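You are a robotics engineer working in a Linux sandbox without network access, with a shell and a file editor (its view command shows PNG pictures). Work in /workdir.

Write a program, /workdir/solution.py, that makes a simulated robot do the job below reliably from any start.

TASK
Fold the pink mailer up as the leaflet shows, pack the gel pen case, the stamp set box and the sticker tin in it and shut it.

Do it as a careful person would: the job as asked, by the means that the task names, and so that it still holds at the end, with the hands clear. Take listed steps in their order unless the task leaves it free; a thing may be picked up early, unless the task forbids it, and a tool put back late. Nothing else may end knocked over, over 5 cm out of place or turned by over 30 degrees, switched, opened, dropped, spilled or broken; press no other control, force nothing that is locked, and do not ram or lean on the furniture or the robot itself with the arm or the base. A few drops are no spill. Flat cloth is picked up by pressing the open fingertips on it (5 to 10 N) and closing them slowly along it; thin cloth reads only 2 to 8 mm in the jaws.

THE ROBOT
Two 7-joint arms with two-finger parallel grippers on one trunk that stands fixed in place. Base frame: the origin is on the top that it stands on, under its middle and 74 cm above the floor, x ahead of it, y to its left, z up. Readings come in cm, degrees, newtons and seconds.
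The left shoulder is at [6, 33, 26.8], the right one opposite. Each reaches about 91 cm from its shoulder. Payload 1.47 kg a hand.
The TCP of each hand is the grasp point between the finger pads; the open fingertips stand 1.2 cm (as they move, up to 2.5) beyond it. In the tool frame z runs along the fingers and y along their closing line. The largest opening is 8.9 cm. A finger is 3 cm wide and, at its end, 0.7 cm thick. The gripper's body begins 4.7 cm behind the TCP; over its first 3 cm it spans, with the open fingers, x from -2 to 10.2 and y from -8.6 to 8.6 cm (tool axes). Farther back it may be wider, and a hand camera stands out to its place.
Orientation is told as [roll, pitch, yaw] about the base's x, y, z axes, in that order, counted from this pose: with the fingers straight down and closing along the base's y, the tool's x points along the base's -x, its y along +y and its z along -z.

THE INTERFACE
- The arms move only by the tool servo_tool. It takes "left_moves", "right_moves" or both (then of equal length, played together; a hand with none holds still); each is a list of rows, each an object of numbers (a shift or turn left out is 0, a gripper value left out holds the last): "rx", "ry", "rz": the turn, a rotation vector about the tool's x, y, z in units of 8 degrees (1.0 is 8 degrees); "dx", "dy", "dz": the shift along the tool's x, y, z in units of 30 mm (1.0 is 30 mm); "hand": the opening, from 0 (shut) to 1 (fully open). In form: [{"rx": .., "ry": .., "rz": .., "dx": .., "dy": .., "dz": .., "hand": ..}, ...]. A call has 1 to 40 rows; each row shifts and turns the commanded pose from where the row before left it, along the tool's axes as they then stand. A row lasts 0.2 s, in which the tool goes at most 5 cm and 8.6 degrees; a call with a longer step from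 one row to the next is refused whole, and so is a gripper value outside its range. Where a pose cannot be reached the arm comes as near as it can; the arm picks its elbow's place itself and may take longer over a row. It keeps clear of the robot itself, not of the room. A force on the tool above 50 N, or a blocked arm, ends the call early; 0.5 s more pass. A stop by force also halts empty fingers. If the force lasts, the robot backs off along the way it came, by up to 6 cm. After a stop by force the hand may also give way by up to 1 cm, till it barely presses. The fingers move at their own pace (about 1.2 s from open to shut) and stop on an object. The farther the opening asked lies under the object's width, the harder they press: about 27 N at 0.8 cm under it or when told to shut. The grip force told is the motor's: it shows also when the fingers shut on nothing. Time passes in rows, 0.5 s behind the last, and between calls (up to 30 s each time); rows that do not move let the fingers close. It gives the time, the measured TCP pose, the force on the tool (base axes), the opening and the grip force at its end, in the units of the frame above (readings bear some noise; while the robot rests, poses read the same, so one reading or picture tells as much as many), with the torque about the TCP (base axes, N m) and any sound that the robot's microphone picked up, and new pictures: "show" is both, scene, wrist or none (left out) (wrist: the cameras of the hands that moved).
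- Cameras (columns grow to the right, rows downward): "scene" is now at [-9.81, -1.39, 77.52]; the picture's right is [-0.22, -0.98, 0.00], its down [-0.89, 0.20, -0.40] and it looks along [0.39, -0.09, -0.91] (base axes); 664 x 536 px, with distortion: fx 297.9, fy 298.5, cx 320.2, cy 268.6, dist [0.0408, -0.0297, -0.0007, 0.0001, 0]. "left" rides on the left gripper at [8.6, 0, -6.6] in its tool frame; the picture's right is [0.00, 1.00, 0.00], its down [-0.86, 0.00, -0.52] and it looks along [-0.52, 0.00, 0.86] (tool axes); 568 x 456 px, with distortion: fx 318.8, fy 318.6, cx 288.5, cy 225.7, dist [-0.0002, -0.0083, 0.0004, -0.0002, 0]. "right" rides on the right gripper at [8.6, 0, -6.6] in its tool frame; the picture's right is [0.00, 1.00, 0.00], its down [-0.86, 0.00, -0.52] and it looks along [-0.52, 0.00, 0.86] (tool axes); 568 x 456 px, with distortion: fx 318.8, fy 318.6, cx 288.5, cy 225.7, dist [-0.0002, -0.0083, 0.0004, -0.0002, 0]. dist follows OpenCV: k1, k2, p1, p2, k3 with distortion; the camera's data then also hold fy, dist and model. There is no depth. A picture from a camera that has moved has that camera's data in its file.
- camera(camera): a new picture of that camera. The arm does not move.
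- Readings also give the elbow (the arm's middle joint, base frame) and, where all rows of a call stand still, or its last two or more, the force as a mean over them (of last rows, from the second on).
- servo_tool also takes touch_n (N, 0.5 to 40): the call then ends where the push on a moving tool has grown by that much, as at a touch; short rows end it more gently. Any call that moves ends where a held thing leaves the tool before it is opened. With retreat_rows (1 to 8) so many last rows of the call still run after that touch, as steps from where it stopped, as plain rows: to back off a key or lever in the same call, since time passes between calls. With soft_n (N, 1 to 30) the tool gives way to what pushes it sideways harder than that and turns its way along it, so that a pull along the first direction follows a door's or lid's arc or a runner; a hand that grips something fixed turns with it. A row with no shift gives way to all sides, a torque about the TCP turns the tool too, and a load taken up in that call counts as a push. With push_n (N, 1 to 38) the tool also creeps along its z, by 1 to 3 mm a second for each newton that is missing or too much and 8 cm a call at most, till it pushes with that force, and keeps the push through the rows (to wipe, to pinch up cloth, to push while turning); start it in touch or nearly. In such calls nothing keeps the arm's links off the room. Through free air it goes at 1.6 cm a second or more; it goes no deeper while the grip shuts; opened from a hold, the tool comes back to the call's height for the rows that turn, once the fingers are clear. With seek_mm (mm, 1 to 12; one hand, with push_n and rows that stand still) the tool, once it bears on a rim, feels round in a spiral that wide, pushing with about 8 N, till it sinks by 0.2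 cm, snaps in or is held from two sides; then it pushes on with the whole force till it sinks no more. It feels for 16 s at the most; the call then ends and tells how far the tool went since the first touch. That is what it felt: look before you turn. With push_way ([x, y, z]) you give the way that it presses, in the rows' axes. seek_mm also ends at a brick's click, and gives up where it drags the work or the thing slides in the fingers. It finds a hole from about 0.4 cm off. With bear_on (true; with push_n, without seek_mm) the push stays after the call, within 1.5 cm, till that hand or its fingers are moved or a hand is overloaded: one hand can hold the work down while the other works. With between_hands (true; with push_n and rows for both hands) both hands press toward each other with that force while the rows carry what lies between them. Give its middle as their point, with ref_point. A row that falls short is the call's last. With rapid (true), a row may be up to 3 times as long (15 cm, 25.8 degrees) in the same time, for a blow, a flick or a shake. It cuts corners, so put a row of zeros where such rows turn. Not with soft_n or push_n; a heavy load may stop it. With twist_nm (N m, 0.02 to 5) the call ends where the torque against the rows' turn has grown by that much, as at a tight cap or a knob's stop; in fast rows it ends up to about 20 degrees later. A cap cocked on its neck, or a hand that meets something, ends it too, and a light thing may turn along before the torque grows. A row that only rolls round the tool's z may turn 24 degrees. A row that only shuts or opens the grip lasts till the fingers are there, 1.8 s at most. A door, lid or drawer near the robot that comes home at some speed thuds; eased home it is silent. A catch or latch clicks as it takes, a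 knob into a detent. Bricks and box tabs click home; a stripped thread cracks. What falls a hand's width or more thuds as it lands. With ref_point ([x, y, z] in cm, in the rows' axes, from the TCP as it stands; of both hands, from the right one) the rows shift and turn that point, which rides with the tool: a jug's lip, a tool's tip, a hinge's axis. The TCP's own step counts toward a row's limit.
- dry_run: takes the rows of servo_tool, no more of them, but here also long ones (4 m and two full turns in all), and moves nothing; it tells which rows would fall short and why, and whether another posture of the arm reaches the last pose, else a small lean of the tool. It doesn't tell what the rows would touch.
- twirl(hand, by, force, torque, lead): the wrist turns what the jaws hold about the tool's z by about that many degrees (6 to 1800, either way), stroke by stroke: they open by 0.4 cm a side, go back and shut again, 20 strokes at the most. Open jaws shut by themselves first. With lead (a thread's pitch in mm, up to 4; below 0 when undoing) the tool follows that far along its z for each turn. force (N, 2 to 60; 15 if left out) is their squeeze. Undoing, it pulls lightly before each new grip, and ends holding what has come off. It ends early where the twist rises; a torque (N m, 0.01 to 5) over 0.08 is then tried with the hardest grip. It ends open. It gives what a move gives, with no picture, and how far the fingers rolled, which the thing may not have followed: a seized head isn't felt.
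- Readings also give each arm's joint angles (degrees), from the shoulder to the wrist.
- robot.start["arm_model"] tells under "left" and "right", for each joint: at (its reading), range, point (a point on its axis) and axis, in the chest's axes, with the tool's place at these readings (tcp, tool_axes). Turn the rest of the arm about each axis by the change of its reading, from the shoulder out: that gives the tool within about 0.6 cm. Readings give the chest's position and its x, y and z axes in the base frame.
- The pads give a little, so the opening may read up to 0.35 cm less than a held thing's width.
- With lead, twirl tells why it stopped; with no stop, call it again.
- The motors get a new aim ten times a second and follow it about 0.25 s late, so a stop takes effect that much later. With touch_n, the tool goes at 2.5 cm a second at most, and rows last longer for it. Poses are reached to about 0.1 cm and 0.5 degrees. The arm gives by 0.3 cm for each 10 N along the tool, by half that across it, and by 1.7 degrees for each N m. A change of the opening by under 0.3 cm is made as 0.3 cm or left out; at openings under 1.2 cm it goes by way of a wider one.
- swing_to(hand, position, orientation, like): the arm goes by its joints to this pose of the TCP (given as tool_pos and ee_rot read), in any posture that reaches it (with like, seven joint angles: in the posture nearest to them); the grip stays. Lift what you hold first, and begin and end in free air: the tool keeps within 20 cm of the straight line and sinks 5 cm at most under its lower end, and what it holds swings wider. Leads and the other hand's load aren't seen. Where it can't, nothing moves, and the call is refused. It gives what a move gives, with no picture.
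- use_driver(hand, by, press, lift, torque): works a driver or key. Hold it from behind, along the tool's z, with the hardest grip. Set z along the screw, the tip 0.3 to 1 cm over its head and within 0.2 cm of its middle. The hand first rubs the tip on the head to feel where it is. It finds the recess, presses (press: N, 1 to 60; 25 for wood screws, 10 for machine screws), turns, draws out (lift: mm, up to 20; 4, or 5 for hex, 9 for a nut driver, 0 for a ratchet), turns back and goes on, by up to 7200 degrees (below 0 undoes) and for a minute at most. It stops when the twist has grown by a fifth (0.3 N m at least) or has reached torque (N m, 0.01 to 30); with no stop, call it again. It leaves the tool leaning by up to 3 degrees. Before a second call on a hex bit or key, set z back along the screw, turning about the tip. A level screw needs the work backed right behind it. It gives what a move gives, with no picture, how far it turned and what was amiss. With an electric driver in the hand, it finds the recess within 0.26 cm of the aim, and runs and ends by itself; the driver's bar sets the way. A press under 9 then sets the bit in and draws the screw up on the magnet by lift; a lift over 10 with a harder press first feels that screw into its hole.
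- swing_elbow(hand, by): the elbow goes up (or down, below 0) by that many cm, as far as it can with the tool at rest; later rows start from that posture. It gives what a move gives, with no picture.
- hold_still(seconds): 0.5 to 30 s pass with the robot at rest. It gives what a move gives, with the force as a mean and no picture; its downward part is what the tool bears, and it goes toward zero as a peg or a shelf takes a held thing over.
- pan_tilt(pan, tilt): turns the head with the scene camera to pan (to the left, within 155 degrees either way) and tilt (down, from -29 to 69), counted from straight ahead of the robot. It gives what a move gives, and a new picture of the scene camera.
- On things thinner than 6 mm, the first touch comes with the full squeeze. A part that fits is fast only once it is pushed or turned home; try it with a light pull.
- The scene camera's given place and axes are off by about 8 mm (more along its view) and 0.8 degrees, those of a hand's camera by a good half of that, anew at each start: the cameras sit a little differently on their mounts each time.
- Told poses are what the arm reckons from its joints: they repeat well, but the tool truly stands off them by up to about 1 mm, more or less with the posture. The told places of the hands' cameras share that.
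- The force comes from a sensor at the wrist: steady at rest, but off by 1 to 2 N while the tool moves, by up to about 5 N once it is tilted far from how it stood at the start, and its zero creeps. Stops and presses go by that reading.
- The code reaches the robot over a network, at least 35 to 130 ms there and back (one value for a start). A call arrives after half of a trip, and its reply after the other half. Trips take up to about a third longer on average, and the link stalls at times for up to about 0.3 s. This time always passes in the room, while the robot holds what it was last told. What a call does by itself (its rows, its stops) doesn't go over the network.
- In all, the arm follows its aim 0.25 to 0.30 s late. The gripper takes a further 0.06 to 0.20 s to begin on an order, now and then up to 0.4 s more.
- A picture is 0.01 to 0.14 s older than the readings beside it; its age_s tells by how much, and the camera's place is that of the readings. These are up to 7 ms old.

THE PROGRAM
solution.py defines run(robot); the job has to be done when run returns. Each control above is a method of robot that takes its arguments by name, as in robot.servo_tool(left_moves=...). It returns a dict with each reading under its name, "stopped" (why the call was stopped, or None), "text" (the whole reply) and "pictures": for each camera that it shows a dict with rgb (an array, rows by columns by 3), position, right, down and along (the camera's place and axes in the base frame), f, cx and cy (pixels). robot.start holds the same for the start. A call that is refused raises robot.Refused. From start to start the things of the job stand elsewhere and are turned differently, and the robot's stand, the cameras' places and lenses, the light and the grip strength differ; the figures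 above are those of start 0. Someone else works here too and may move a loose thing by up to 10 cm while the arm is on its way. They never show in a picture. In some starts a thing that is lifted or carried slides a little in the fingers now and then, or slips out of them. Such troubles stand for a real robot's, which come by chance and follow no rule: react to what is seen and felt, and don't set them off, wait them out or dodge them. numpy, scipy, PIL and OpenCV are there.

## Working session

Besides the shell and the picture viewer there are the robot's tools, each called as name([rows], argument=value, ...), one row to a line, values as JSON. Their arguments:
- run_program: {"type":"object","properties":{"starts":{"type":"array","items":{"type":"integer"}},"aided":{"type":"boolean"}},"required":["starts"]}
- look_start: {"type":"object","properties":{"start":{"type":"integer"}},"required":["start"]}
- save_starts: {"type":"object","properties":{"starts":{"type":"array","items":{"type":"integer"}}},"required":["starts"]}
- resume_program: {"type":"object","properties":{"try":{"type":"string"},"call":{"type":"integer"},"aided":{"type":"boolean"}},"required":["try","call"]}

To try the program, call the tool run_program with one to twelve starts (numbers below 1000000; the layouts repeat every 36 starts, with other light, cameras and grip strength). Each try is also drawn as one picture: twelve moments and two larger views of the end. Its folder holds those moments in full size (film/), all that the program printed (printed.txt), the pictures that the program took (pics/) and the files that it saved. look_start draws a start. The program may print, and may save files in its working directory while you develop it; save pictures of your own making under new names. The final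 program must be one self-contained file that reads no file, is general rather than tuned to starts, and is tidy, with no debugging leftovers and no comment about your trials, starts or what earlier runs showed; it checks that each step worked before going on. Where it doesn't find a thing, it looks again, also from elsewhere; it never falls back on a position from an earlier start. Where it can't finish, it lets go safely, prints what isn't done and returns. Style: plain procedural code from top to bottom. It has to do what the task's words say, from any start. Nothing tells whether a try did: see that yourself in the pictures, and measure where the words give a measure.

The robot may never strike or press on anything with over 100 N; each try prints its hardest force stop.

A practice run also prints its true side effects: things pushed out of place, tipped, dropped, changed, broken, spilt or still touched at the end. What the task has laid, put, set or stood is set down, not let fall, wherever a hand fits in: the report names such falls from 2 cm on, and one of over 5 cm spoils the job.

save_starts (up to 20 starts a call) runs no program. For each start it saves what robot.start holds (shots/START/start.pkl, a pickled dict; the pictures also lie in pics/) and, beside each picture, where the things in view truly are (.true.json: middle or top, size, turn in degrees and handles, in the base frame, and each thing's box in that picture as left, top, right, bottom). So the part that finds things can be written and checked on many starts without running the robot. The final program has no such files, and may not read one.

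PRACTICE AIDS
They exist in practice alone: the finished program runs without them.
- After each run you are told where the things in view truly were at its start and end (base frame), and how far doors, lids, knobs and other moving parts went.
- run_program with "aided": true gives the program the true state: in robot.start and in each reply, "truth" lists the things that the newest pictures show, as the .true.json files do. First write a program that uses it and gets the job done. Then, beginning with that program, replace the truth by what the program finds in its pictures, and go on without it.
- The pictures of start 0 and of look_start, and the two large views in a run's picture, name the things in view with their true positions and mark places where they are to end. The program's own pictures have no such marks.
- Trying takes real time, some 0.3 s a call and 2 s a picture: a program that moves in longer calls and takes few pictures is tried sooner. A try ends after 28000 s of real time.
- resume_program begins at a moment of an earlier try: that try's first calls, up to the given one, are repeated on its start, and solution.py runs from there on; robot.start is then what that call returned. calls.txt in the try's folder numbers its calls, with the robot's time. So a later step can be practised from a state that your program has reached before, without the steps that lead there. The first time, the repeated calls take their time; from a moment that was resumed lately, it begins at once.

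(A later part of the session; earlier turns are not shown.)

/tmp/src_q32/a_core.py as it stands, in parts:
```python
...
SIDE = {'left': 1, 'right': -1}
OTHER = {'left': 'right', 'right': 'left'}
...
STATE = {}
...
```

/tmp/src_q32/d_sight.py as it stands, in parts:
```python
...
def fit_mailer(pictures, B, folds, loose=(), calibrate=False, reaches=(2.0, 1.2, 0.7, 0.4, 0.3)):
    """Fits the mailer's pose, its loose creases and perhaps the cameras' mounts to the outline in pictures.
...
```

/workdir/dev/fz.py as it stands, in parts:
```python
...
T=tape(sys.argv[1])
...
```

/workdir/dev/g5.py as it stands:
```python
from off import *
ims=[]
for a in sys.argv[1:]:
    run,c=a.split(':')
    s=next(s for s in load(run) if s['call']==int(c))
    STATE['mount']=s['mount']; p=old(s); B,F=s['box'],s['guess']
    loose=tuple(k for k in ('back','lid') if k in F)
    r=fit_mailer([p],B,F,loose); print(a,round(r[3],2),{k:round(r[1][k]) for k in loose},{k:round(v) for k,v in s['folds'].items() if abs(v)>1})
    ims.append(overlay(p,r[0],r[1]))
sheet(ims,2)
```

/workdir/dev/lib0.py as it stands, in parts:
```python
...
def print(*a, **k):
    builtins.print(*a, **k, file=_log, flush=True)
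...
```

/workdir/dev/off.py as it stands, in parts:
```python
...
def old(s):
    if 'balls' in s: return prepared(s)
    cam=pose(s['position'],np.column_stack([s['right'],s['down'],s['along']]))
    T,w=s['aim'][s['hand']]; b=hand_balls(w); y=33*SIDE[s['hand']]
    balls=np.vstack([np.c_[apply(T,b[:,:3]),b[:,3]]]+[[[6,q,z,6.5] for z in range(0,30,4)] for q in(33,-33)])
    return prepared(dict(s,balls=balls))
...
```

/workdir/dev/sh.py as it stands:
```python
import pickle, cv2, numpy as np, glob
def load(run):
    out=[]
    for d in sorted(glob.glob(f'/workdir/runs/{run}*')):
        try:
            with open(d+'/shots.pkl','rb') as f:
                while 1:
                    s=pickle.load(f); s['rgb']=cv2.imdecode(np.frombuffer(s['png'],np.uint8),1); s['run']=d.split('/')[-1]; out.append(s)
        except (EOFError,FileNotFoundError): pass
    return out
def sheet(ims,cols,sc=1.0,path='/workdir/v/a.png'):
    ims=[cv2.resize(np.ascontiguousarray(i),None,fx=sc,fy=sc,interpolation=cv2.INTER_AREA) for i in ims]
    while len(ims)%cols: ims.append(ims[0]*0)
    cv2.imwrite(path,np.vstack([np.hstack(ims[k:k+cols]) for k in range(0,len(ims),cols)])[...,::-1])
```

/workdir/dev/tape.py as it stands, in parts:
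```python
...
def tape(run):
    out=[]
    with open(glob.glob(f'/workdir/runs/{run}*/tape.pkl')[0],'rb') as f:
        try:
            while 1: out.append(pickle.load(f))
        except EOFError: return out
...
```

```bash
cd /workdir/dev; cat tape.py; cat fz.py; python3 tape.py 118_start559 left 135 146 0; python3 g5.py 118_start559:135 118_start559:141 118_start559:210 118_start559:268; cat ../src/b_arm.py
```

```text
import pickle,sys,glob,numpy as np
def tape(run):
    out=[]
    with open(glob.glob(f'/workdir/runs/{run}*/tape.pkl')[0],'rb') as f:
        try:
            while 1: out.append(pickle.load(f))
        except EOFError: return out
if __name__=='__main__':
    T=tape(sys.argv[1]); h=sys.argv[2]; last=None
    for k,(n,r) in enumerate(T):
        if isinstance(r,dict) and int(sys.argv[3])<=k<=int(sys.argv[4]) and h+'_joint angles' in r:
            j=np.round(r[h+'_joint angles']).astype(int)
            if last is None or np.abs(j-last).max()>int(sys.argv[5]): print(k,n[:5],round(r['time']),j,np.round(r[h+'_tool_pos']),np.round(r[h+'_elbow'])); last=j
from tape import *
T=tape(sys.argv[1])
for k in range(int(sys.argv[2]),int(sys.argv[3])+1):
    r=T[k][1]
    if isinstance(r,dict) and 'left_tool_pos' in r: print(k,T[k][0][:3],*[f"{h[0]}{np.round(r[h+'_tool_pos'],2)} F{np.round(r[h+'_wrist_force']).astype(int)} w{r[h+'_gripper_width']:.1f}"+(f" {np.round(r[h+'_joint angles']).astype(int)}" if h in sys.argv[4:] else '') for h in('left','right')])
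136 servo 266 [ 12  12  20 128  67  33 -17] [47. -1. 13.] [16. 29. 54.]
138 servo 269 [ 16  29  22 121  76  23 -28] [48. -5.  5.] [23. 26. 50.]
139 servo 270 [ 16  29  22 120  76  23 -28] [48. -5.  5.] [23. 26. 50.]
140 servo 272 [ 16  26  22 121  76  25 -26] [48. -6.  7.] [22. 27. 51.]
142 servo 275 [ 26  28  20 110  61  23  -4] [ 48. -15.  12.] [21. 24. 50.]
143 servo 280 [54 57 -8 62 11 64 51] [ 49. -19.   4.] [23. 11. 38.]
144 servo 281 [54 58 -8 62 11 64 51] [ 49. -19.   4.] [23. 11. 38.]
118_start559:135 0.87 {'back': 89, 'lid': -21} {'right front ear': 90, 'right back ear': 90, 'front': 85, 'back': 88, 'right wing': 1, 'lid': -19, 'left front ear': 94, 'left back ear': 96}
118_start559:141 0.67 {'back': 89, 'lid': -23} {'right front ear': 102, 'right back ear': 102, 'left inner': 10, 'left top': 11, 'front': 84, 'back': 87, 'right wing': 1, 'left outer': 14}
118_start559:210 0.76 {'back': 76, 'lid': -21} {'right front ear': 90, 'left front ear': 88, 'right wing': 1, 'left inner': 2, 'left top': 16, 'right back ear': 90, 'left back ear': 89, 'left outer': 6}
118_start559:268 0.71 {'back': 87, 'lid': -25} {'right front ear': 90, 'right back ear': 90, 'left inner': 6, 'left top': 23, 'front': 92, 'back': 84, 'left outer': 17, 'right wing': 1}
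# ---------------------------------------------------------------- the arms' reach

UPPER_ARM, FOREARM = 29.8, 35.1
SHORTEST, UPRIGHT_SHORTEST, LONGEST = 14.5, 11.5, 62.0


def load_arms(start):
    chest = pose(start['chest position'], np.array(start['chest axes']).T)
    STATE['arms'] = {}
    for hand in HANDS:
        model = start['arm_model'][hand]
        axes = np.array([unit(a) for a in model['axis']]) @ chest[:3, :3].T
        cross = np.array([np.cross(np.eye(3), a) for a in axes])
        tool = chest @ pose(model['tcp'], Rotation.from_matrix(np.array(model['tool_axes']).T).as_matrix())
        STATE['arms'][hand] = dict(at=np.array(model['at']), range=np.array(model['range']), axes=axes, cross=cross,
                                   cross2=cross @ cross, points=apply(chest, model['point']), tool=tool)


def forward(hand, angles):
    """The tool's pose and the joints' points and axes at these joint angles."""
    arm = STATE['arms'][hand]
    change = np.radians(angles - arm['at'])[:, None, None]
    turns = np.eye(3) + np.sin(change) * arm['cross'] + (1 - np.cos(change)) * arm['cross2']
    R, p, points, axes = np.eye(3), np.zeros(3), np.empty((7, 3)), np.empty((7, 3))
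    for i in range(7):
        points[i], axes[i] = R @ arm['points'][i] + p, R @ arm['axes'][i]
        R = R @ turns[i]
        p = points[i] - R @ arm['points'][i]
    return pose(p, R) @ arm['tool'], points, axes


def solve_joints(hand, T, angles, rounds=40, settle=0):
    """Joint angles near the given ones that reach a pose, or None. The first `settle` rounds also ease the posture."""
    low, high = (STATE['arms'][hand]['range'] + [4, -4]).T
    for k in range(rounds):
        now, points, axes = forward(hand, angles)
        error = np.r_[T[:3, 3] - now[:3, 3], 25 * cv2.Rodrigues(T[:3, :3] @ now[:3, :3].T)[0].ravel()]
        size = np.linalg.norm(error)
        if size < 0.1 and k >= settle:
            return angles
        J = np.vstack([np.cross(axes, now[:3, 3] - points).T, 25 * axes.T])
        J_inv = J.T @ np.linalg.inv(J @ J.T + 2.0 * np.eye(6))
        change = J_inv @ error * min(1, 12 / (size + 1e-9))
        if k < settle:
            ease = -0.3 * ((2 * angles - low - high) / (high - low)) ** 5 - np.radians(angles) * [0, 0, 0.1, 0, 0.03, 0, 0]
            change += ease - J_inv @ (J @ ease)
        angles = np.clip(angles + np.degrees(change), low, high)
    return None


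def strain(hand, angles):
    low, high = STATE['arms'][hand]['range'].T
    return np.sum(((2 * angles - low - high) / (high - low)) ** 6) + np.radians(angles) ** 2 @ [0, 0, 0.3, 0, 0.05, 0, 0]


def posture_for(hand, T):
    """Easy joint angles for a pose, or None."""
    arm = STATE['arms'][hand]
    wrist = apply(T, [0, 0, -25]) - arm['points'][0]
    bearing = np.degrees(np.arctan2(wrist[1], wrist[0])) * np.sign(arm['axes'][0][2])
    found = []
    for twist, bend in ((0, 70), (70, 70), (-70, 70), (0, -20)):
        for roll in (-100, 100):
            found.append(solve_joints(hand, T, np.array([bearing, 10, 0, 90, twist, bend, roll], float), 60, 35))
    return min((angles for angles in found if angles is not None), key=lambda angles: strain(hand, angles), default=None)


def swing(hand, waypoint):
    """Goes by the joints to a waypoint in free air, in an easy posture."""
    T, width = waypoint
    angles = posture_for(hand, T)
    if angles is None:
        note('no posture', hand, T[:3, 3])
        return False
    orientation = Rotation.from_matrix(T[:3, :3] @ TOOL_DOWN).as_euler('xyz', degrees=True)
    try:
        take_reply(STATE['robot'].swing_to(hand=hand, position=T[:3, 3].tolist(), orientation=orientation.tolist(), like=angles.tolist()))
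    except STATE['robot'].Refused as why:
        note('swing refused', hand, why)
        return False
    if STATE['reply']['stopped'] or pose_gap(measured(hand), T) > 1.0:
        note('swing stopped', STATE['reply']['stopped'])
        take_measured_aim(hand)
        return False
    STATE['aim'][hand] = T, aim(hand)[1]
    return True


def untwist(hand):
    """Where a free arm has wound itself into a strained posture, swings it into an easy one, high over the table."""
    here, now = aim(hand), strain(hand, joints(hand))
    if now < 0.2:
        return
    above = eased(hand, (shift(z=max(40 - here[0][2, 3], 0)) @ here[0], here[1]))
    angles = posture_for(hand, above[0])
    if angles is not None and strain(hand, angles) < 0.8 * now - 0.1:
        note('untwist', hand, joints(hand).round(), angles.round())
        move(hand, [above], 4.5)
        swing(hand, above)
        move(hand, [here], 4.5)


def shoulder(hand):
    return STATE['arms'][hand]['points'][0]


def to_wrist(hand, T):
    """The line from the shoulder to the middle of the wrist, for one pose of the tool or for many."""
    z = T[..., :3, 2]
    line = T[..., :3, 3] - 26.9 * z - shoulder(hand)
    across = line - np.sum(line * z, axis=-1, keepdims=True) * z
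    return line - 7.6 * across / np.linalg.norm(across, axis=-1, keepdims=True)


def stretch(hand, T):
    return np.linalg.norm(to_wrist(hand, T), axis=-1)


def elbow_sticks_out(hand, T):
    """Whether the raised elbow would get so far from the table's front edge that it could meet a wall behind the table."""
    line, length = to_wrist(hand, T), stretch(hand, T)
    rise = np.arcsin(line[2] / length) + np.arccos(np.clip((UPPER_ARM ** 2 + length ** 2 - FOREARM ** 2) / (2 * UPPER_ARM * length), -1, 1))
    elbow = shoulder(hand) + UPPER_ARM * np.cos(rise) * unit(line * [1, 1, 0])
    return np.cos(rise) < 0 and room('table', elbow) > max(72, room('table', shoulder(hand)) + 12)


def wrist_roll(hand, T):
    """How far the camera's side is turned from the way that the arm points."""
    out = T[..., :2, 3] - 26.9 * T[..., :2, 2] - shoulder(hand)[:2]
    return (np.degrees(np.arctan2(T[..., 1, 0], T[..., 0, 0]) - np.arctan2(out[..., 1], out[..., 0])) + 180) % 360 - 180


def eased(hand, waypoint):
    """The waypoint, with the wrist leaning towards the shoulder as far as the arm's length asks, or away from it for the elbow's sake."""
    T, width = waypoint
    tips = apply(T, [0, 0, tip_length(width)])
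    for _ in range(90):
        lean = 0.5 if stretch(hand, T) > LONGEST else -0.5 * elbow_sticks_out(hand, T)
        if not lean:
            break
        T = about(tips, unit(np.cross(shoulder(hand) - tips, T[:3, 2])), lean) @ T
    return T, width


def polar(hand, T, roll):
    """A pose as seen from the shoulder: bearing, distance, height, the camera's roll (near the given one) and the lean."""
    x, y, z = T[:3, 3] - shoulder(hand) * [1, 1, 0]
    bearing = np.degrees(np.arctan2(y, x))
    axis = np.cross(-Z, T[:3, 2])
    lean = axis / np.sinc(np.arccos(np.clip(-T[2, 2], -1, 1)) / np.pi)
    heading = yaw_of(Rotation.from_rotvec(-lean).as_matrix() @ T[:3, :3])
    return np.array([bearing, np.hypot(x, y), z, roll + (heading - bearing - roll + 180) % 360 - 180, *lean[:2]])


def round_shoulder(hand, start, end, height=0.0):
    """A way between two waypoints that goes round the shoulder, no lower than a height."""
    roll = wrist_roll(hand, start[0])
    if abs(roll) > 120 and pose_gap(start[0], measured(hand)) < 3:
        roll = SIDE[hand] * joints(hand)[6]
    ends = np.array([polar(hand, start[0], roll), polar(hand, end[0], wrist_roll(hand, end[0]))])
    ends[:, 2] = np.maximum(ends[:, 2], height)
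    count = 2 + int(np.max(np.abs(ends[1] - ends[0])[:4] / [12, 12, 12, 30]))
    way = []
    for bearing, distance, z, roll, *lean in np.linspace(*ends, count):
        axes = Rotation.from_rotvec([*lean, 0]).as_matrix() @ turn(Z, bearing + roll + 180) @ TOOL_DOWN
        way.append(eased(hand, (pose(shoulder(hand) * [1, 1, 0] + [distance * cos(bearing), distance * sin(bearing), z], axes), end[1])))
    return way + [end] if pose_gap(way[-1][0], end[0]) > 0.1 else way


def travel(hand, waypoint, height=0.0, step=4.5, carrying=False):
    """Takes a hand through free air to a waypoint, no lower than a height on the way."""
    way = round_shoulder(hand, aim(hand), waypoint, height)
    if move(hand, way, step, 8.4, carrying=carrying):
        return True
    above = max(way[-2:], key=lambda w: w[0][2, 3]) if height else waypoint
    return not STATE['reply']['stopped'] and swing(hand, above) and move(hand, [waypoint], step, carrying=carrying)


def hand_balls(width):
    """Balls (middle in the tool's frame, radius) that cover a hand and its wrist."""
    tip = tip_length(width)
    fingers = [(x, s * (width / 2 + y), tip - z, r) for s in (1, -1)
               for x, y, z, r in ((0.8, 0.3, 0.7, 1.0), (-0.8, 0.3, 0.7, 1.0), (0, 0.6, 2.2, 1.7), (0, 1.0, 4.2, 1.8), (0, 2.6, 6.3, 2.0))]
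    return np.array(fingers + [(0, 0, -6.5, 2.8), (0, 4.5, -7.5, 2.4), (0, -4.5, -7.5, 2.4), (8.8, 0, -6.8, 3.0), (6, 0, -10, 3.0),
                               (-3.5, 0, -10.6, 3.0), (0, 0, -11.5, 5.0), (0, 0, -17, 4.8), (0, 0, -22, 4.8), (0, 0, -27, 5.2)])


def robot_balls(hand):
    """Balls in the base frame that cover an arm as it stands."""
    balls = hand_balls(opening(hand))
    _, points, _ = forward(hand, joints(hand))
    chain = [points[0] * [1, 1, 0], points[0], points[3], points[5], points[6]]
    links = [np.r_[p, 6.5] for a, b in zip(chain, chain[1:]) for p in np.linspace(a, b, 8)]
    return np.vstack([np.c_[apply(measured(hand), balls[:, :3]), balls[:, 3]], links])
```

View /workdir/runs/118_start559/film.png

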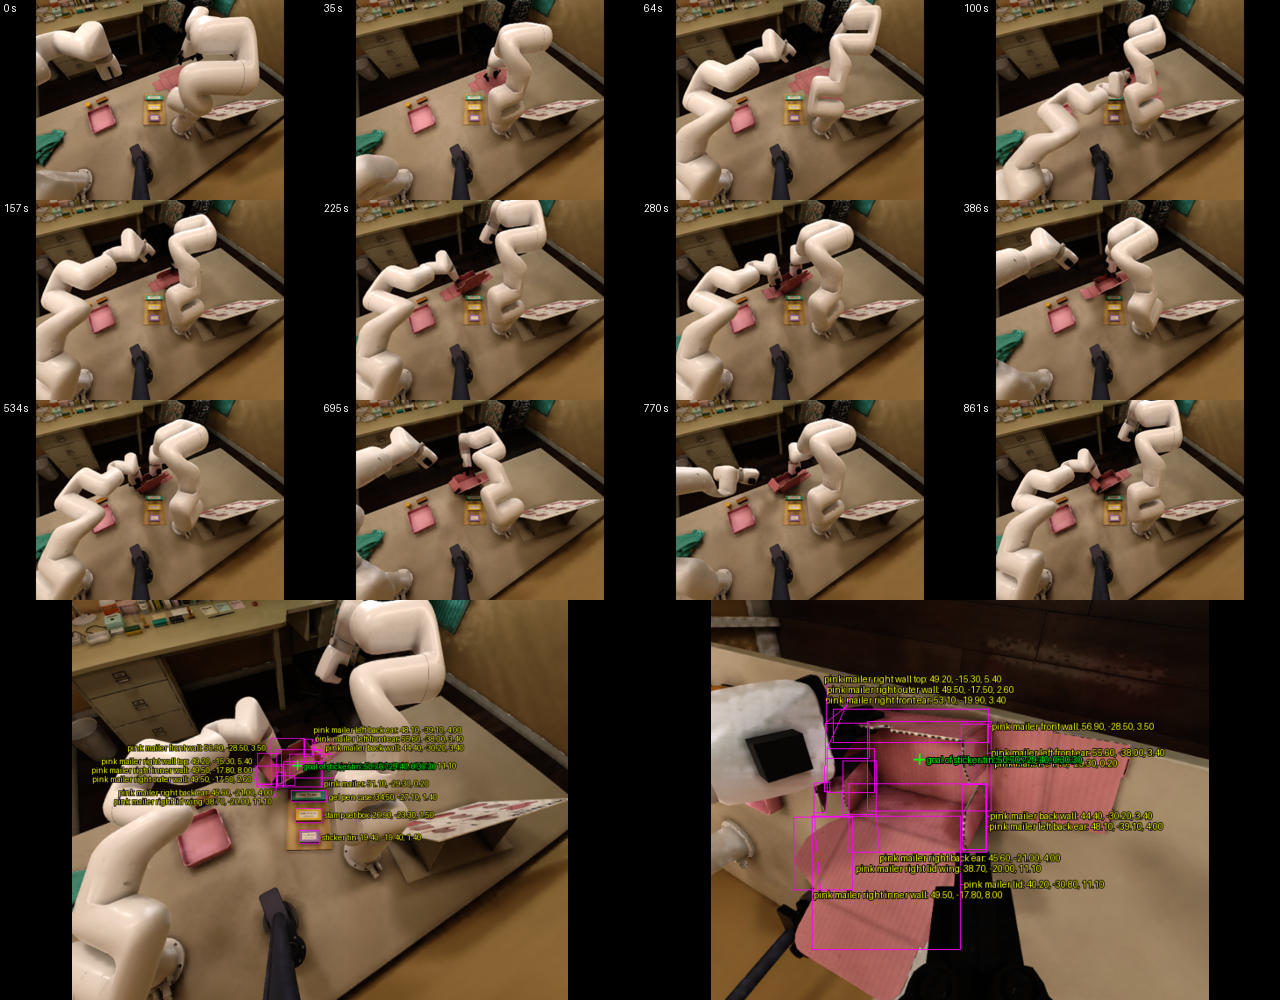

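View /workdir/v/a.png

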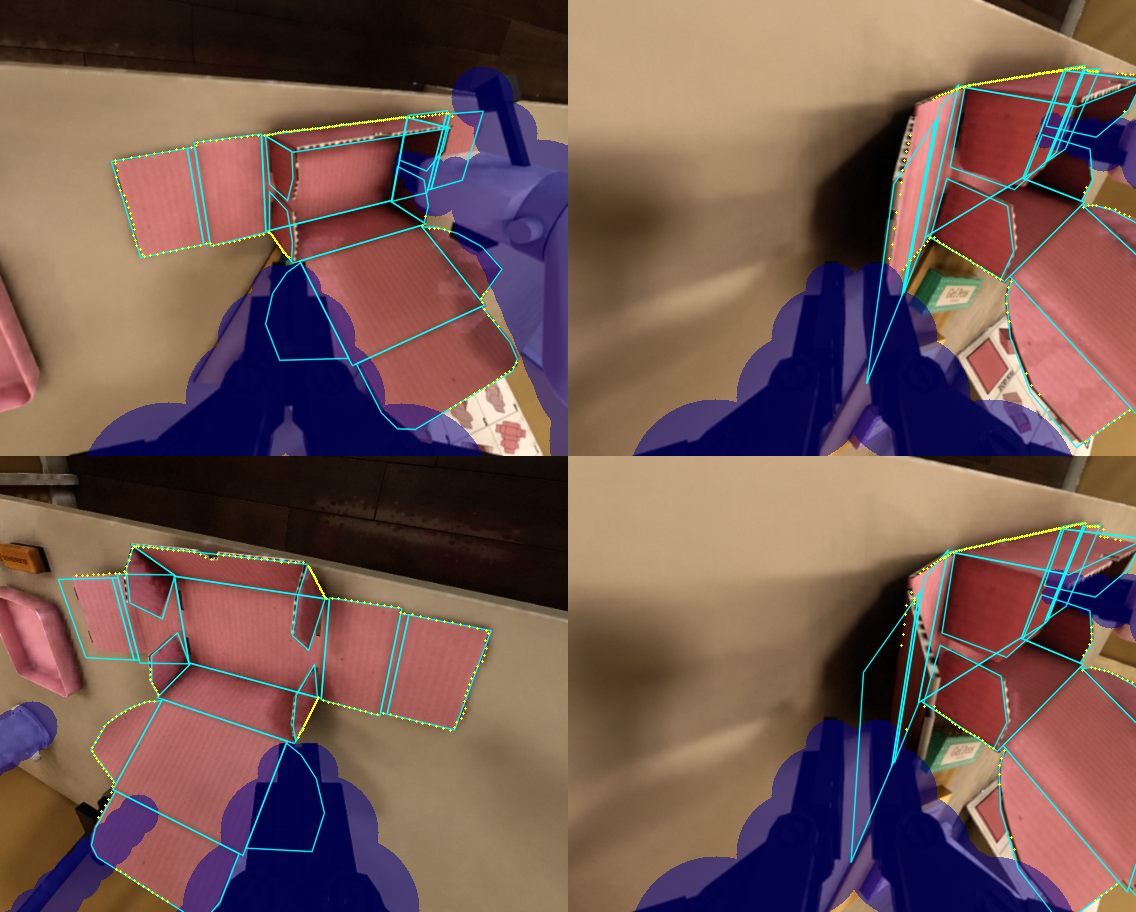

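```bash
cd /workdir/dev; python3 fz.py 118_start559 122 146; python3 - <<'E'
from off import *
import glob
for r in sorted(glob.glob('/workdir/runs/11[58]_start*')):
    run=r.split('/')[-1]
    try: S=load(run)
    except Exception as e: continue
    for s in S:
        g=s['guess']
        for h in ('left','right'):
            if g.get(h+' outer')==25: print(run,s['call'],h,{k:round(v) for k,v in s['folds'].items() if k.split()[0]==h and k.split()[1] in('outer','top','inner')})
E
```

```text
122 ser l[ 55.75 -21.36   9.66] F[ 0 -1  0] w3.0 r[ 50.96 -37.92   3.24] F[ 0 -1 10] w0.3
123 ser l[ 55.75 -21.37   9.65] F[ 0 -1  0] w3.0 r[ 50.9  -37.93   3.23] F[ 1 -1  4] w0.3
124 ser l[ 54.08 -10.65  24.32] F[ 1 -1  0] w0.0 r[ 50.83 -37.84   3.2 ] F[0 1 5] w0.3
126 ser l[ 38.98 -24.1   13.14] F[ 4 -1  3] w0.0 r[ 50.79 -37.81   3.34] F[-3  1  9] w0.4
127 hol l[ 38.92 -24.1   13.06] F[ 4 -1  2] w0.0 r[ 50.79 -37.81   3.33] F[-3  1  9] w0.4
128 ser l[ 49.46 -10.6   16.64] F[ 1 -1  1] w0.0 r[ 50.82 -37.9    3.24] F[-1  0  6] w0.3
129 ser l[ 49.5  -10.62  16.66] F[ 1 -1  1] w0.0 r[ 50.82 -37.9    3.24] F[-1  0  6] w0.3
130 ser l[ 49.49 -10.62  16.66] F[ 1 -1  1] w0.0 r[ 50.82 -37.91   3.24] F[-2  1  8] w0.3
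131 ser l[ 49.49 -10.62  16.66] F[ 1 -1  1] w0.0 r[ 50.82 -37.9    3.2 ] F[-2  0 11] w0.3
132 ser l[ 49.49 -10.62  16.66] F[ 1 -1  1] w0.0 r[ 50.85 -37.9    2.96] F[-2  0 10] w0.3
133 ser l[ 49.49 -10.62  16.66] F[ 1 -1  1] w0.0 r[ 50.85 -37.88   2.94] F[1 0 5] w0.3
134 ser l[ 53.5  -10.01  24.38] F[ 1 -1  1] w0.0 r[ 50.82 -37.88   2.94] F[0 0 5] w0.3
136 ser l[47.04 -1.08 12.9 ] F[ 1 -1  1] w0.0 r[ 50.82 -37.88   2.94] F[0 0 5] w0.3
137 ser l[47.04 -1.1  12.89] F[ 1 -1  1] w0.0 r[ 50.84 -38.36   4.25] F[0 0 0] w0.3
138 ser l[47.7  -4.95  4.55] F[0 6 1] w0.0 r[ 50.86 -38.85   4.29] F[ 1 -7  0] w0.5
139 ser l[47.54 -5.34  4.63] F[0 2 1] w0.0 r[ 50.84 -38.1    2.95] F[ 1 -3  3] w0.5
140 ser l[47.52 -5.69  6.79] F[0 1 1] w1.0 r[ 50.82 -38.12   2.95] F[ 1 -3  4] w0.5
142 ser l[ 48.5  -14.56  12.4 ] F[ 1 -1  1] w5.0 r[ 50.83 -38.     2.97] F[ 0 -1  4] w0.4
143 ser l[ 49.24 -19.37   3.53] F[ 0 -1  0] w1.0 r[ 50.83 -38.     2.98] F[ 0 -2  5] w0.4
144 ser l[ 49.16 -19.44   3.53] F[ 0 -3  0] w0.3 r[ 50.91 -37.86   3.09] F[1 0 6] w0.4
145 ser l[ 49.18 -19.46   3.49] F[-2 -2  4] w0.3 r[ 50.91 -37.86   3.09] F[1 0 5] w0.4
146 ser l[ 49.18 -19.45   3.5 ] F[ 0 -1  0] w3.0 r[ 50.91 -37.87   3.09] F[0 0 6] w0.4
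118_start121709 141 left {'left inner': 8, 'left top': 9, 'left outer': 23}
118_start121709 172 right {'right inner': 7, 'right top': 8, 'right outer': 24}
118_start546 157 right {'right inner': 8, 'right top': 9, 'right outer': 24}
118_start546 186 left {'left inner': 8, 'left top': 8, 'left outer': 23}
118_start553 138 left {'left inner': 8, 'left top': 8, 'left outer': 24}
118_start553 168 right {'right inner': 7, 'right top': 8, 'right outer': 23}
118_start557 180 left {'left inner': 8, 'left top': 8, 'left outer': 24}
118_start557 210 right {'right inner': 8, 'right top': 8, 'right outer': 23}
118_start559 141 left {'left inner': 10, 'left top': 11, 'left outer': 14}
118_start559 210 left {'left inner': 2, 'left top': 16, 'left outer': 6}
118_start559 218 left {}
118_start559 228 left {'left outer': 6, 'left top': 16, 'left inner': 2}
118_start559 231 left {'left outer': 6, 'left top': 16, 'left inner': 2}
118_start559 246 left {}
118_start559 262 left {}
118_start559 268 left {'left inner': 6, 'left top': 23, 'left outer': 17}
118_start559 320 left {'left inner': 66, 'left top': 40, 'left outer': 51}
118_start559 328 left {'left inner': 66, 'left outer': 51}
118_start559 341 left {'left inner': 66, 'left outer': 51, 'left top': 40}
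118_start559 344 left {'left inner': 66, 'left outer': 51, 'left top': 40}
118_start559 363 left {}
118_start559 375 left {}
118_start559 381 left {'left top': 40, 'left outer': 51, 'left inner': 66}
118_start559 393 left {'left inner': 49, 'left top': 50, 'left outer': 48}
118_start559 403 left {'left inner': 48, 'left outer': 48}
118_start559 405 left {'left inner': 48, 'left outer': 48}
118_start559 415 left {'left inner': 53, 'left outer': 44, 'left top': 54}
118_start559 418 left {'left inner': 53, 'left outer': 44, 'left top': 54}
118_start559 435 left {}
118_start559 447 left {}
118_start559 464 left {}
118_start559 470 left {'left top': 50, 'left inner': 48, 'left outer': 43}
118_start559 482 left {'left inner': 34, 'left top': 57, 'left outer': 48}
118_start559 490 left {'left inner': 34, 'left outer': 48}
118_start559 500 left {'left inner': 33, 'left outer': 47, 'left top': 57}
118_start561 147 left {'left inner': 8, 'left top': 9, 'left outer': 25}
118_start561 177 right {'right inner': 7, 'right top': 8, 'right outer': 24}
118_start563 162 left {'left inner': 8, 'left top': 9, 'left outer': 24}
118_start563 191 right {'right inner': 7, 'right top': 8, 'right outer': 24}
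118_start565 173 left {'left inner': 8, 'left top': 9, 'left outer': 24}
118_start565 202 right {'right inner': 8, 'right top': 8, 'right outer': 23}
118_start568 181 left {'left inner': 8, 'left top': 8, 'left outer': 24}
118_start568 211 right {'right inner': 7, 'right top': 8, 'right outer': 24}
```

```bash
cd /workdir/dev; python3 fz.py 118_start589386 88 105; cat > q33.py <<'E'
from off import *
from tape import tape
import glob
for r in sorted(glob.glob('/workdir/runs/11[0-8]_start*')):
    run=r.split('/')[-1]
    try: S=load(run); T=tape(run+'/../'+run)
    except Exception as e: continue
    seen=set()
    for s in S:
        g=s['guess']
        for h in ('left','right'):
            if g.get(h+' outer')==25 and h not in seen:
                seen.add(h); c=s['call']; o=OTHER[h]
                STATE['mount']=s['mount']; p=old(s)
                f=fit_mailer([p],s['box'],g,(h+' outer',))
                y=s['box'][:3,1]*SIDE[h]
                d=lambda k,hh: (np.array(T[c-k][1][hh+'_wrist_force'])-np.array(T[c-4][1][hh+'_wrist_force']))
                print(run,c,h[0],'true',round(s['folds'].get(h+' outer',0)),'fit',round(f[1][h+' outer']),round(f[3],2),'F in',round(d(3,h)@y,1),round(d(3,h)[2],1),round(d(3,o)@y,1),'laid',round(d(2,h)@y,1),round(d(2,o)[2],1),'w',[round(T[c-k][1][o+'_gripper_width'],2) for k in (5,4,3,2)])
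E
python3 q33.py
```

```text
88 ser l[ 29.21 -31.34   3.39] F[ 0 -3 -2] w0.0 r[ 47.49 -34.78   5.32] F[0 0 1] w0.3
89 ser l[ 29.22 -31.4    3.01] F[-1  0  4] w0.0 r[ 47.49 -34.79   5.32] F[0 0 1] w0.3
90 ser l[ 29.23 -31.43   2.99] F[-2  0  7] w0.0 r[ 47.5  -34.8    5.33] F[ 1 -1  1] w0.3
91 ser l[ 29.24 -31.45   2.98] F[-2  2 11] w0.0 r[ 47.51 -34.8    5.34] F[1 0 1] w0.3
92 ser l[ 29.24 -31.46   2.99] F[-2  2 11] w0.0 r[ 47.52 -34.8    5.34] F[1 0 1] w0.3
93 ser l[ 29.16 -31.61   2.98] F[-3 -2 11] w0.0 r[ 33.54 -39.73  16.52] F[ 7 -1  4] w0.3
94 ser l[ 29.15 -31.62   2.97] F[-3 -1 11] w0.0 r[ 33.5  -39.75  16.51] F[ 7 -1  6] w0.3
95 ser l[ 29.15 -31.62   2.98] F[-3 -1 10] w0.0 r[ 33.52 -39.75  16.5 ] F[ 4  3 12] w0.3
96 ser l[ 29.15 -31.62   2.97] F[-3 -1 10] w0.0 r[ 33.5  -39.75  16.5 ] F[ 4  2 13] w0.3
97 ser l[ 20.49 -18.4   22.92] F[-1 -2 -2] w0.0 r[ 33.31 -39.66  15.87] F[1 1 3] w0.3
98 ser l[ 38.48 -13.62  26.18] F[-1 -1 -1] w0.0 r[ 33.33 -39.67  15.89] F[1 1 3] w0.3
99 ser l[ 38.46 -13.63  26.19] F[-1 -1 -1] w0.0 r[ 31.57 -40.29  15.47] F[0 2 6] w0.3
100 ser l[ 38.46 -13.63  26.19] F[-1 -1 -1] w0.0 r[ 29.9  -40.83  14.6 ] F[-2  2  7] w0.3
101 ser l[ 38.46 -13.63  26.19] F[-1 -1 -1] w0.0 r[ 28.02 -41.57  12.93] F[-2 -1  6] w0.3
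102 hol l[ 38.46 -13.63  26.19] F[-1 -1 -1] w0.0 r[ 28.01 -41.57  12.9 ] F[-2 -1  6] w0.3
103 ser l[ 38.46 -13.62  26.19] F[-1 -1 -1] w0.0 r[ 47.25 -34.81   6.82] F[0 0 2] w0.3
104 ser l[ 38.46 -13.63  26.19] F[-1 -1 -1] w0.0 r[ 47.44 -34.75   5.26] F[0 0 2] w0.3
105 ser l[ 41.7  -16.66  24.24] F[-1 -1 -1] w0.0 r[ 47.43 -34.73   5.28] F[0 0 1] w0.3
110_start447 138 l true 25 fit 25 0.58 F in 0.6 -0.1 -0.5 laid 1.0 2.9 w [0.32, 0.28, 0.28, 0.32]
110_start447 167 r true 24 fit 28 0.63 F in 0.4 -0.2 -0.1 laid 0.6 1.2 w [0.96, 0.96, 0.96, 0.96]
110_start457 135 l true 23 fit 29 0.66 F in 0.2 0.5 -0.6 laid 1.3 3.6 w [0.32, 0.28, 0.28, 0.28]
110_start457 164 r true 24 fit 30 0.56 F in 1.0 -0.1 -1.4 laid 0.2 0.7 w [0.96, 0.96, 0.96, 0.96]
110_start463 140 l true 24 fit 30 0.6 F in 0.5 -0.2 0.2 laid 1.4 4.1 w [0.32, 0.32, 0.32, 0.29]
110_start463 169 r true 24 fit 29 0.55 F in 0.2 0.1 -0.6 laid -0.0 0.3 w [0.97, 0.97, 0.97, 0.97]
110_start464 150 l true 23 fit 28 0.72 F in 0.6 0.0 -0.5 laid 1.5 7.6 w [0.33, 0.27, 0.33, 0.27]
110_start464 186 r true 23 fit 30 0.54 F in 1.4 -0.2 -1.1 laid 1.1 0.8 w [0.96, 0.96, 0.96, 0.96]
110_start465 139 l true 24 fit 26 0.6 F in 0.3 -0.1 -0.1 laid 1.3 3.5 w [0.32, 0.27, 0.27, 0.27]
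110_start465 168 r true 23 fit 27 0.49 F in 0.1 -0.3 -0.3 laid 0.8 1.3 w [0.97, 0.97, 0.97, 0.97]
110_start466 145 l true 23 fit 27 0.66 F in 0.5 -0.1 -0.3 laid 1.8 2.9 w [0.31, 0.27, 0.31, 0.31]
110_start466 174 r true 24 fit 32 0.61 F in 0.3 0.4 -0.5 laid 0.7 0.8 w [0.95, 0.95, 0.95, 0.95]
110_start467 141 l true 23 fit 28 0.68 F in 1.0 -0.2 -0.1 laid 1.8 2.2 w [0.32, 0.29, 0.32, 0.32]
110_start467 170 r true 23 fit 29 0.52 F in 1.6 -0.2 -1.2 laid 0.5 0.2 w [0.96, 0.96, 0.96, 0.96]
110_start468 141 l true 24 fit 29 0.64 F in 0.0 0.0 -0.3 laid 0.4 2.4 w [0.32, 0.28, 0.28, 0.28]
110_start468 171 r true 24 fit 29 0.57 F in -0.0 -0.2 -0.4 laid 0.4 0.2 w [0.97, 0.97, 0.97, 0.97]
110_start469 131 l true 23 fit 28 0.66 F in 0.7 -0.2 -0.6 laid 1.1 0.8 w [0.31, 0.29, 0.29, 0.29]
110_start469 160 r true 23 fit 26 0.52 F in 0.4 0.0 -0.3 laid 0.5 1.8 w [0.96, 0.96, 0.96, 0.96]
110_start470 141 l true 24 fit 28 0.63 F in 0.5 -0.2 -0.3 laid 1.5 3.0 w [0.32, 0.28, 0.28, 0.32]
110_start470 170 r true 23 fit 27 0.53 F in 0.3 -0.1 -0.4 laid 0.7 5.8 w [0.97, 0.97, 0.97, 0.97]
110_start472 138 l true 23 fit 33 0.64 F in 0.6 0.0 -0.5 laid 1.2 6.1 w [0.36, 0.32, 0.32, 0.32]
110_start472 168 r true 24 fit 29 0.55 F in -0.2 0.1 -0.1 laid 0.7 0.8 w [0.97, 0.97, 0.97, 0.97]
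110_start473 137 l true 24 fit 29 0.63 F in 0.7 -0.1 -0.4 laid 1.8 0.9 w [0.32, 0.29, 0.29, 0.29]
110_start473 167 r true 25 fit 29 0.51 F in 0.4 -0.1 0.1 laid 0.7 0.4 w [0.96, 0.96, 0.96, 0.96]
111_start476 134 l true 24 fit 26 0.68 F in 0.5 -0.3 -0.4 laid 1.4 2.2 w [0.32, 0.29, 0.29, 0.29]
111_start476 163 r true 24 fit 28 0.49 F in 0.1 0.0 -0.1 laid 0.3 0.5 w [0.96, 0.96, 0.96, 0.96]
111_start477 176 l true 24 fit 30 0.67 F in 0.6 -0.2 -0.4 laid 1.3 7.6 w [0.36, 0.33, 0.33, 0.33]
111_start477 205 r true 23 fit 29 0.59 F in 0.2 -0.1 -0.3 laid 0.8 1.2 w [0.96, 0.96, 0.96, 0.96]
111_start478 153 l true 24 fit 29 0.54 F in 0.5 0.0 -0.5 laid 1.3 7.8 w [0.32, 0.32, 0.32, 0.27]
111_start478 182 r true 24 fit 30 0.58 F in 0.2 0.1 -0.0 laid 0.6 0.5 w [0.97, 0.97, 0.97, 0.97]
111_start480 142 l true 24 fit 27 0.58 F in 0.6 -0.4 -0.7 laid 1.0 1.6 w [0.32, 0.32, 0.32, 0.32]
111_start480 171 r true 22 fit 27 0.58 F in 0.6 -0.3 -0.3 laid 0.5 0.6 w [0.96, 0.96, 0.96, 0.96]
111_start481 174 l true 22 fit 27 0.71 F in 0.2 0.0 -0.1 laid 1.7 3.3 w [0.31, 0.27, 0.27, 0.27]
111_start481 203 r true 23 fit 28 0.6 F in 0.7 -0.1 -0.3 laid 1.5 0.6 w [0.97, 0.97, 0.97, 0.97]
111_start482 128 r true 24 fit 27 0.61 F in 0.1 -0.7 -0.2 laid 0.5 7.1 w [0.32, 0.27, 0.27, 0.27]
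111_start482 157 l true 24 fit 28 0.6 F in 0.6 0.5 -0.2 laid 0.6 0.6 w [0.97, 0.97, 0.97, 0.97]
111_start485 174 l true 23 fit 29 0.7 F in 0.0 -0.3 -0.2 laid 0.9 2.8 w [0.32, 0.28, 0.28, 0.28]
111_start485 203 r true 22 fit 31 0.52 F in 0.8 -0.6 -0.1 laid 1.1 8.4 w [0.94, 0.94, 0.94, 0.94]
111_start487 160 l true 23 fit 29 0.68 F in 0.0 0.1 -0.1 laid 1.4 0.4 w [0.27, 0.27, 0.27, 0.32]
111_start487 190 r true 23 fit 30 0.55 F in 0.0 0.0 -0.0 laid 0.8 0.6 w [0.97, 0.97, 0.97, 0.97]
111_start491 166 l true 23 fit 28 0.56 F in 0.7 0.1 -0.3 laid 0.9 2.8 w [0.32, 0.27, 0.27, 0.27]
111_start491 196 r true 24 fit 29 0.54 F in 0.1 0.0 0.1 laid 0.5 0.2 w [0.95, 0.95, 0.95, 0.95]
111_start498 180 l true 24 fit 29 0.66 F in 1.0 -0.2 -0.9 laid 1.1 3.7 w [0.31, 0.28, 0.31, 0.31]
111_start498 210 r true 24 fit 29 0.58 F in 0.3 -0.3 -0.1 laid 0.7 0.7 w [0.95, 0.95, 0.95, 0.95]
113_start510 141 r true 23 fit 29 0.62 F in 0.5 -0.1 -0.2 laid 0.6 3.9 w [0.33, 0.33, 0.29, 0.29]
113_start510 170 l true 23 fit 29 0.61 F in 0.3 -0.1 -0.3 laid 1.7 0.6 w [0.97, 0.97, 0.97, 0.97]
113_start511 147 l true 24 fit 30 0.64 F in 0.2 0.2 0.6 laid 1.1 2.7 w [0.32, 0.28, 0.28, 0.32]
113_start511 178 r true 24 fit 28 0.52 F in 0.3 -0.3 -0.4 laid 0.9 2.0 w [0.96, 0.96, 0.96, 0.96]
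113_start513 126 l true 24 fit 29 0.68 F in 0.2 -0.2 -0.3 laid 0.8 3.8 w [0.32, 0.28, 0.32, 0.28]
113_start513 155 r true 23 fit 27 0.64 F in 0.1 0.0 0.1 laid 0.8 0.6 w [0.94, 0.94, 0.94, 0.94]
113_start520 135 l true 23 fit 30 0.69 F in 0.6 -0.1 -0.2 laid 1.7 4.2 w [0.32, 0.28, 0.28, 0.28]
113_start520 165 r true 25 fit 30 0.58 F in 0.5 0.0 -0.3 laid 0.8 0.9 w [0.96, 0.96, 0.96, 0.96]
113_start521 171 l true 17 fit 24 0.66 F in 0.4 -0.5 0.3 laid 1.5 2.6 w [0.32, 0.29, 0.29, 0.32]
113_start521 215 r true 24 fit 30 0.56 F in 0.3 -0.1 -1.1 laid 0.1 1.1 w [0.96, 0.96, 0.96, 0.96]
113_start523 159 l true 23 fit 30 0.66 F in 0.3 0.0 -0.4 laid 0.3 3.4 w [0.31, 0.31, 0.28, 0.28]
113_start523 189 r true 23 fit 30 0.58 F in 0.2 0.0 -0.1 laid 1.5 0.3 w [0.96, 0.96, 0.96, 0.96]
113_start529 177 l true 23 fit 29 0.59 F in 0.5 -0.2 -0.2 laid 1.0 4.6 w [0.32, 0.32, 0.28, 0.32]
113_start529 207 r true 24 fit 27 0.56 F in 0.3 0.2 -0.3 laid 0.7 1.4 w [0.97, 0.97, 0.97, 0.97]
113_start532 146 l true 16 fit 26 0.64 F in 0.3 0.0 0.0 laid 1.0 2.1 w [0.32, 0.32, 0.32, 0.32]
113_start533 151 l true 24 fit 29 0.64 F in 0.6 -0.2 -0.1 laid 0.5 4.0 w [0.33, 0.33, 0.33, 0.33]
113_start533 181 r true 23 fit 28 0.58 F in -0.1 0.1 -0.2 laid 0.4 0.7 w [0.96, 0.96, 0.96, 0.96]
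113_start534 172 l true 14 fit 19 0.73 F in 9.6 0.0 -9.7 laid 4.4 6.1 w [0.33, 0.33, 0.47, 0.47]
113_start534 202 r true 23 fit 30 0.55 F in 0.2 -0.3 -0.1 laid 0.8 0.6 w [0.95, 0.95, 0.95, 0.95]
113_start536 130 l true 22 fit 28 0.67 F in 0.4 0.1 -0.1 laid 1.1 1.4 w [0.32, 0.32, 0.32, 0.32]
113_start536 160 r true 23 fit 28 0.63 F in -0.0 -0.1 0.1 laid 0.8 0.7 w [0.97, 0.97, 0.97, 0.97]
117_start121709 141 l true 0 fit 29 0.64 F in 0.6 0.2 0.2 laid 1.4 5.1 w [0.32, 0.32, 0.29, 0.29]
117_start121709 171 r true 24 fit 31 0.59 F in 0.1 -0.1 -0.6 laid 0.2 0.8 w [0.96, 0.96, 0.96, 0.96]
118_start121709 141 l true 23 fit 29 0.65 F in 0.3 -0.1 0.0 laid 1.2 1.6 w [0.32, 0.29, 0.29, 0.29]
118_start121709 172 r true 24 fit 31 0.61 F in 0.2 -0.4 -0.2 laid 0.6 0.9 w [0.96, 0.96, 0.96, 0.96]
118_start546 157 r true 24 fit 27 0.64 F in 0.9 -0.3 -0.5 laid 0.9 3.9 w [0.32, 0.27, 0.32, 0.32]
118_start546 186 l true 23 fit 28 0.61 F in 0.3 -0.1 -0.2 laid 1.5 1.1 w [0.97, 0.97, 0.97, 0.97]
118_start553 138 l true 24 fit 28 0.7 F in 0.4 -0.1 -0.6 laid 1.6 3.7 w [0.32, 0.27, 0.27, 0.32]
118_start553 168 r true 23 fit 27 0.65 F in 0.3 0.2 -0.4 laid 0.5 0.7 w [0.97, 0.97, 0.97, 0.97]
118_start557 180 l true 24 fit 29 0.68 F in 0.3 0.2 -0.1 laid 1.6 2.9 w [0.32, 0.28, 0.28, 0.28]
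118_start557 210 r true 23 fit 30 0.62 F in 0.1 0.1 -0.1 laid 0.8 0.4 w [0.96, 0.96, 0.96, 0.96]
118_start559 141 l true 14 fit 18 0.7 F in 7.1 -0.1 -6.9 laid 2.5 2.8 w [0.32, 0.28, 0.52, 0.52]
118_start561 147 l true 25 fit 28 0.68 F in 2.4 0.3 -2.3 laid 0.9 3.9 w [0.32, 0.27, 0.32, 0.32]
118_start561 177 r true 24 fit 29 0.62 F in 0.4 -0.1 0.0 laid 0.8 2.1 w [0.95, 0.95, 0.95, 0.95]
118_start563 162 l true 24 fit 27 0.54 F in 0.4 0.4 -0.4 laid 1.3 2.8 w [0.32, 0.32, 0.32, 0.32]
118_start563 191 r true 24 fit 29 0.48 F in 0.3 -0.2 -0.3 laid 0.7 0.7 w [0.97, 0.97, 0.97, 0.97]
118_start565 173 l true 24 fit 28 0.64 F in 0.0 0.3 -0.3 laid 1.3 5.0 w [0.3, 0.3, 0.3, 0.27]
118_start565 202 r true 23 fit 32 0.58 F in 0.0 -0.1 0.1 laid 0.6 0.8 w [0.95, 0.95, 0.95, 0.95]
118_start568 181 l true 24 fit 30 0.68 F in 0.5 -0.2 -0.2 laid 1.4 4.1 w [0.3, 0.27, 0.27, 0.27]
118_start568 211 r true 24 fit 30 0.48 F in 1.5 -0.4 -1.7 laid 1.1 0.1 w [0.95, 0.95, 0.95, 0.95]
```

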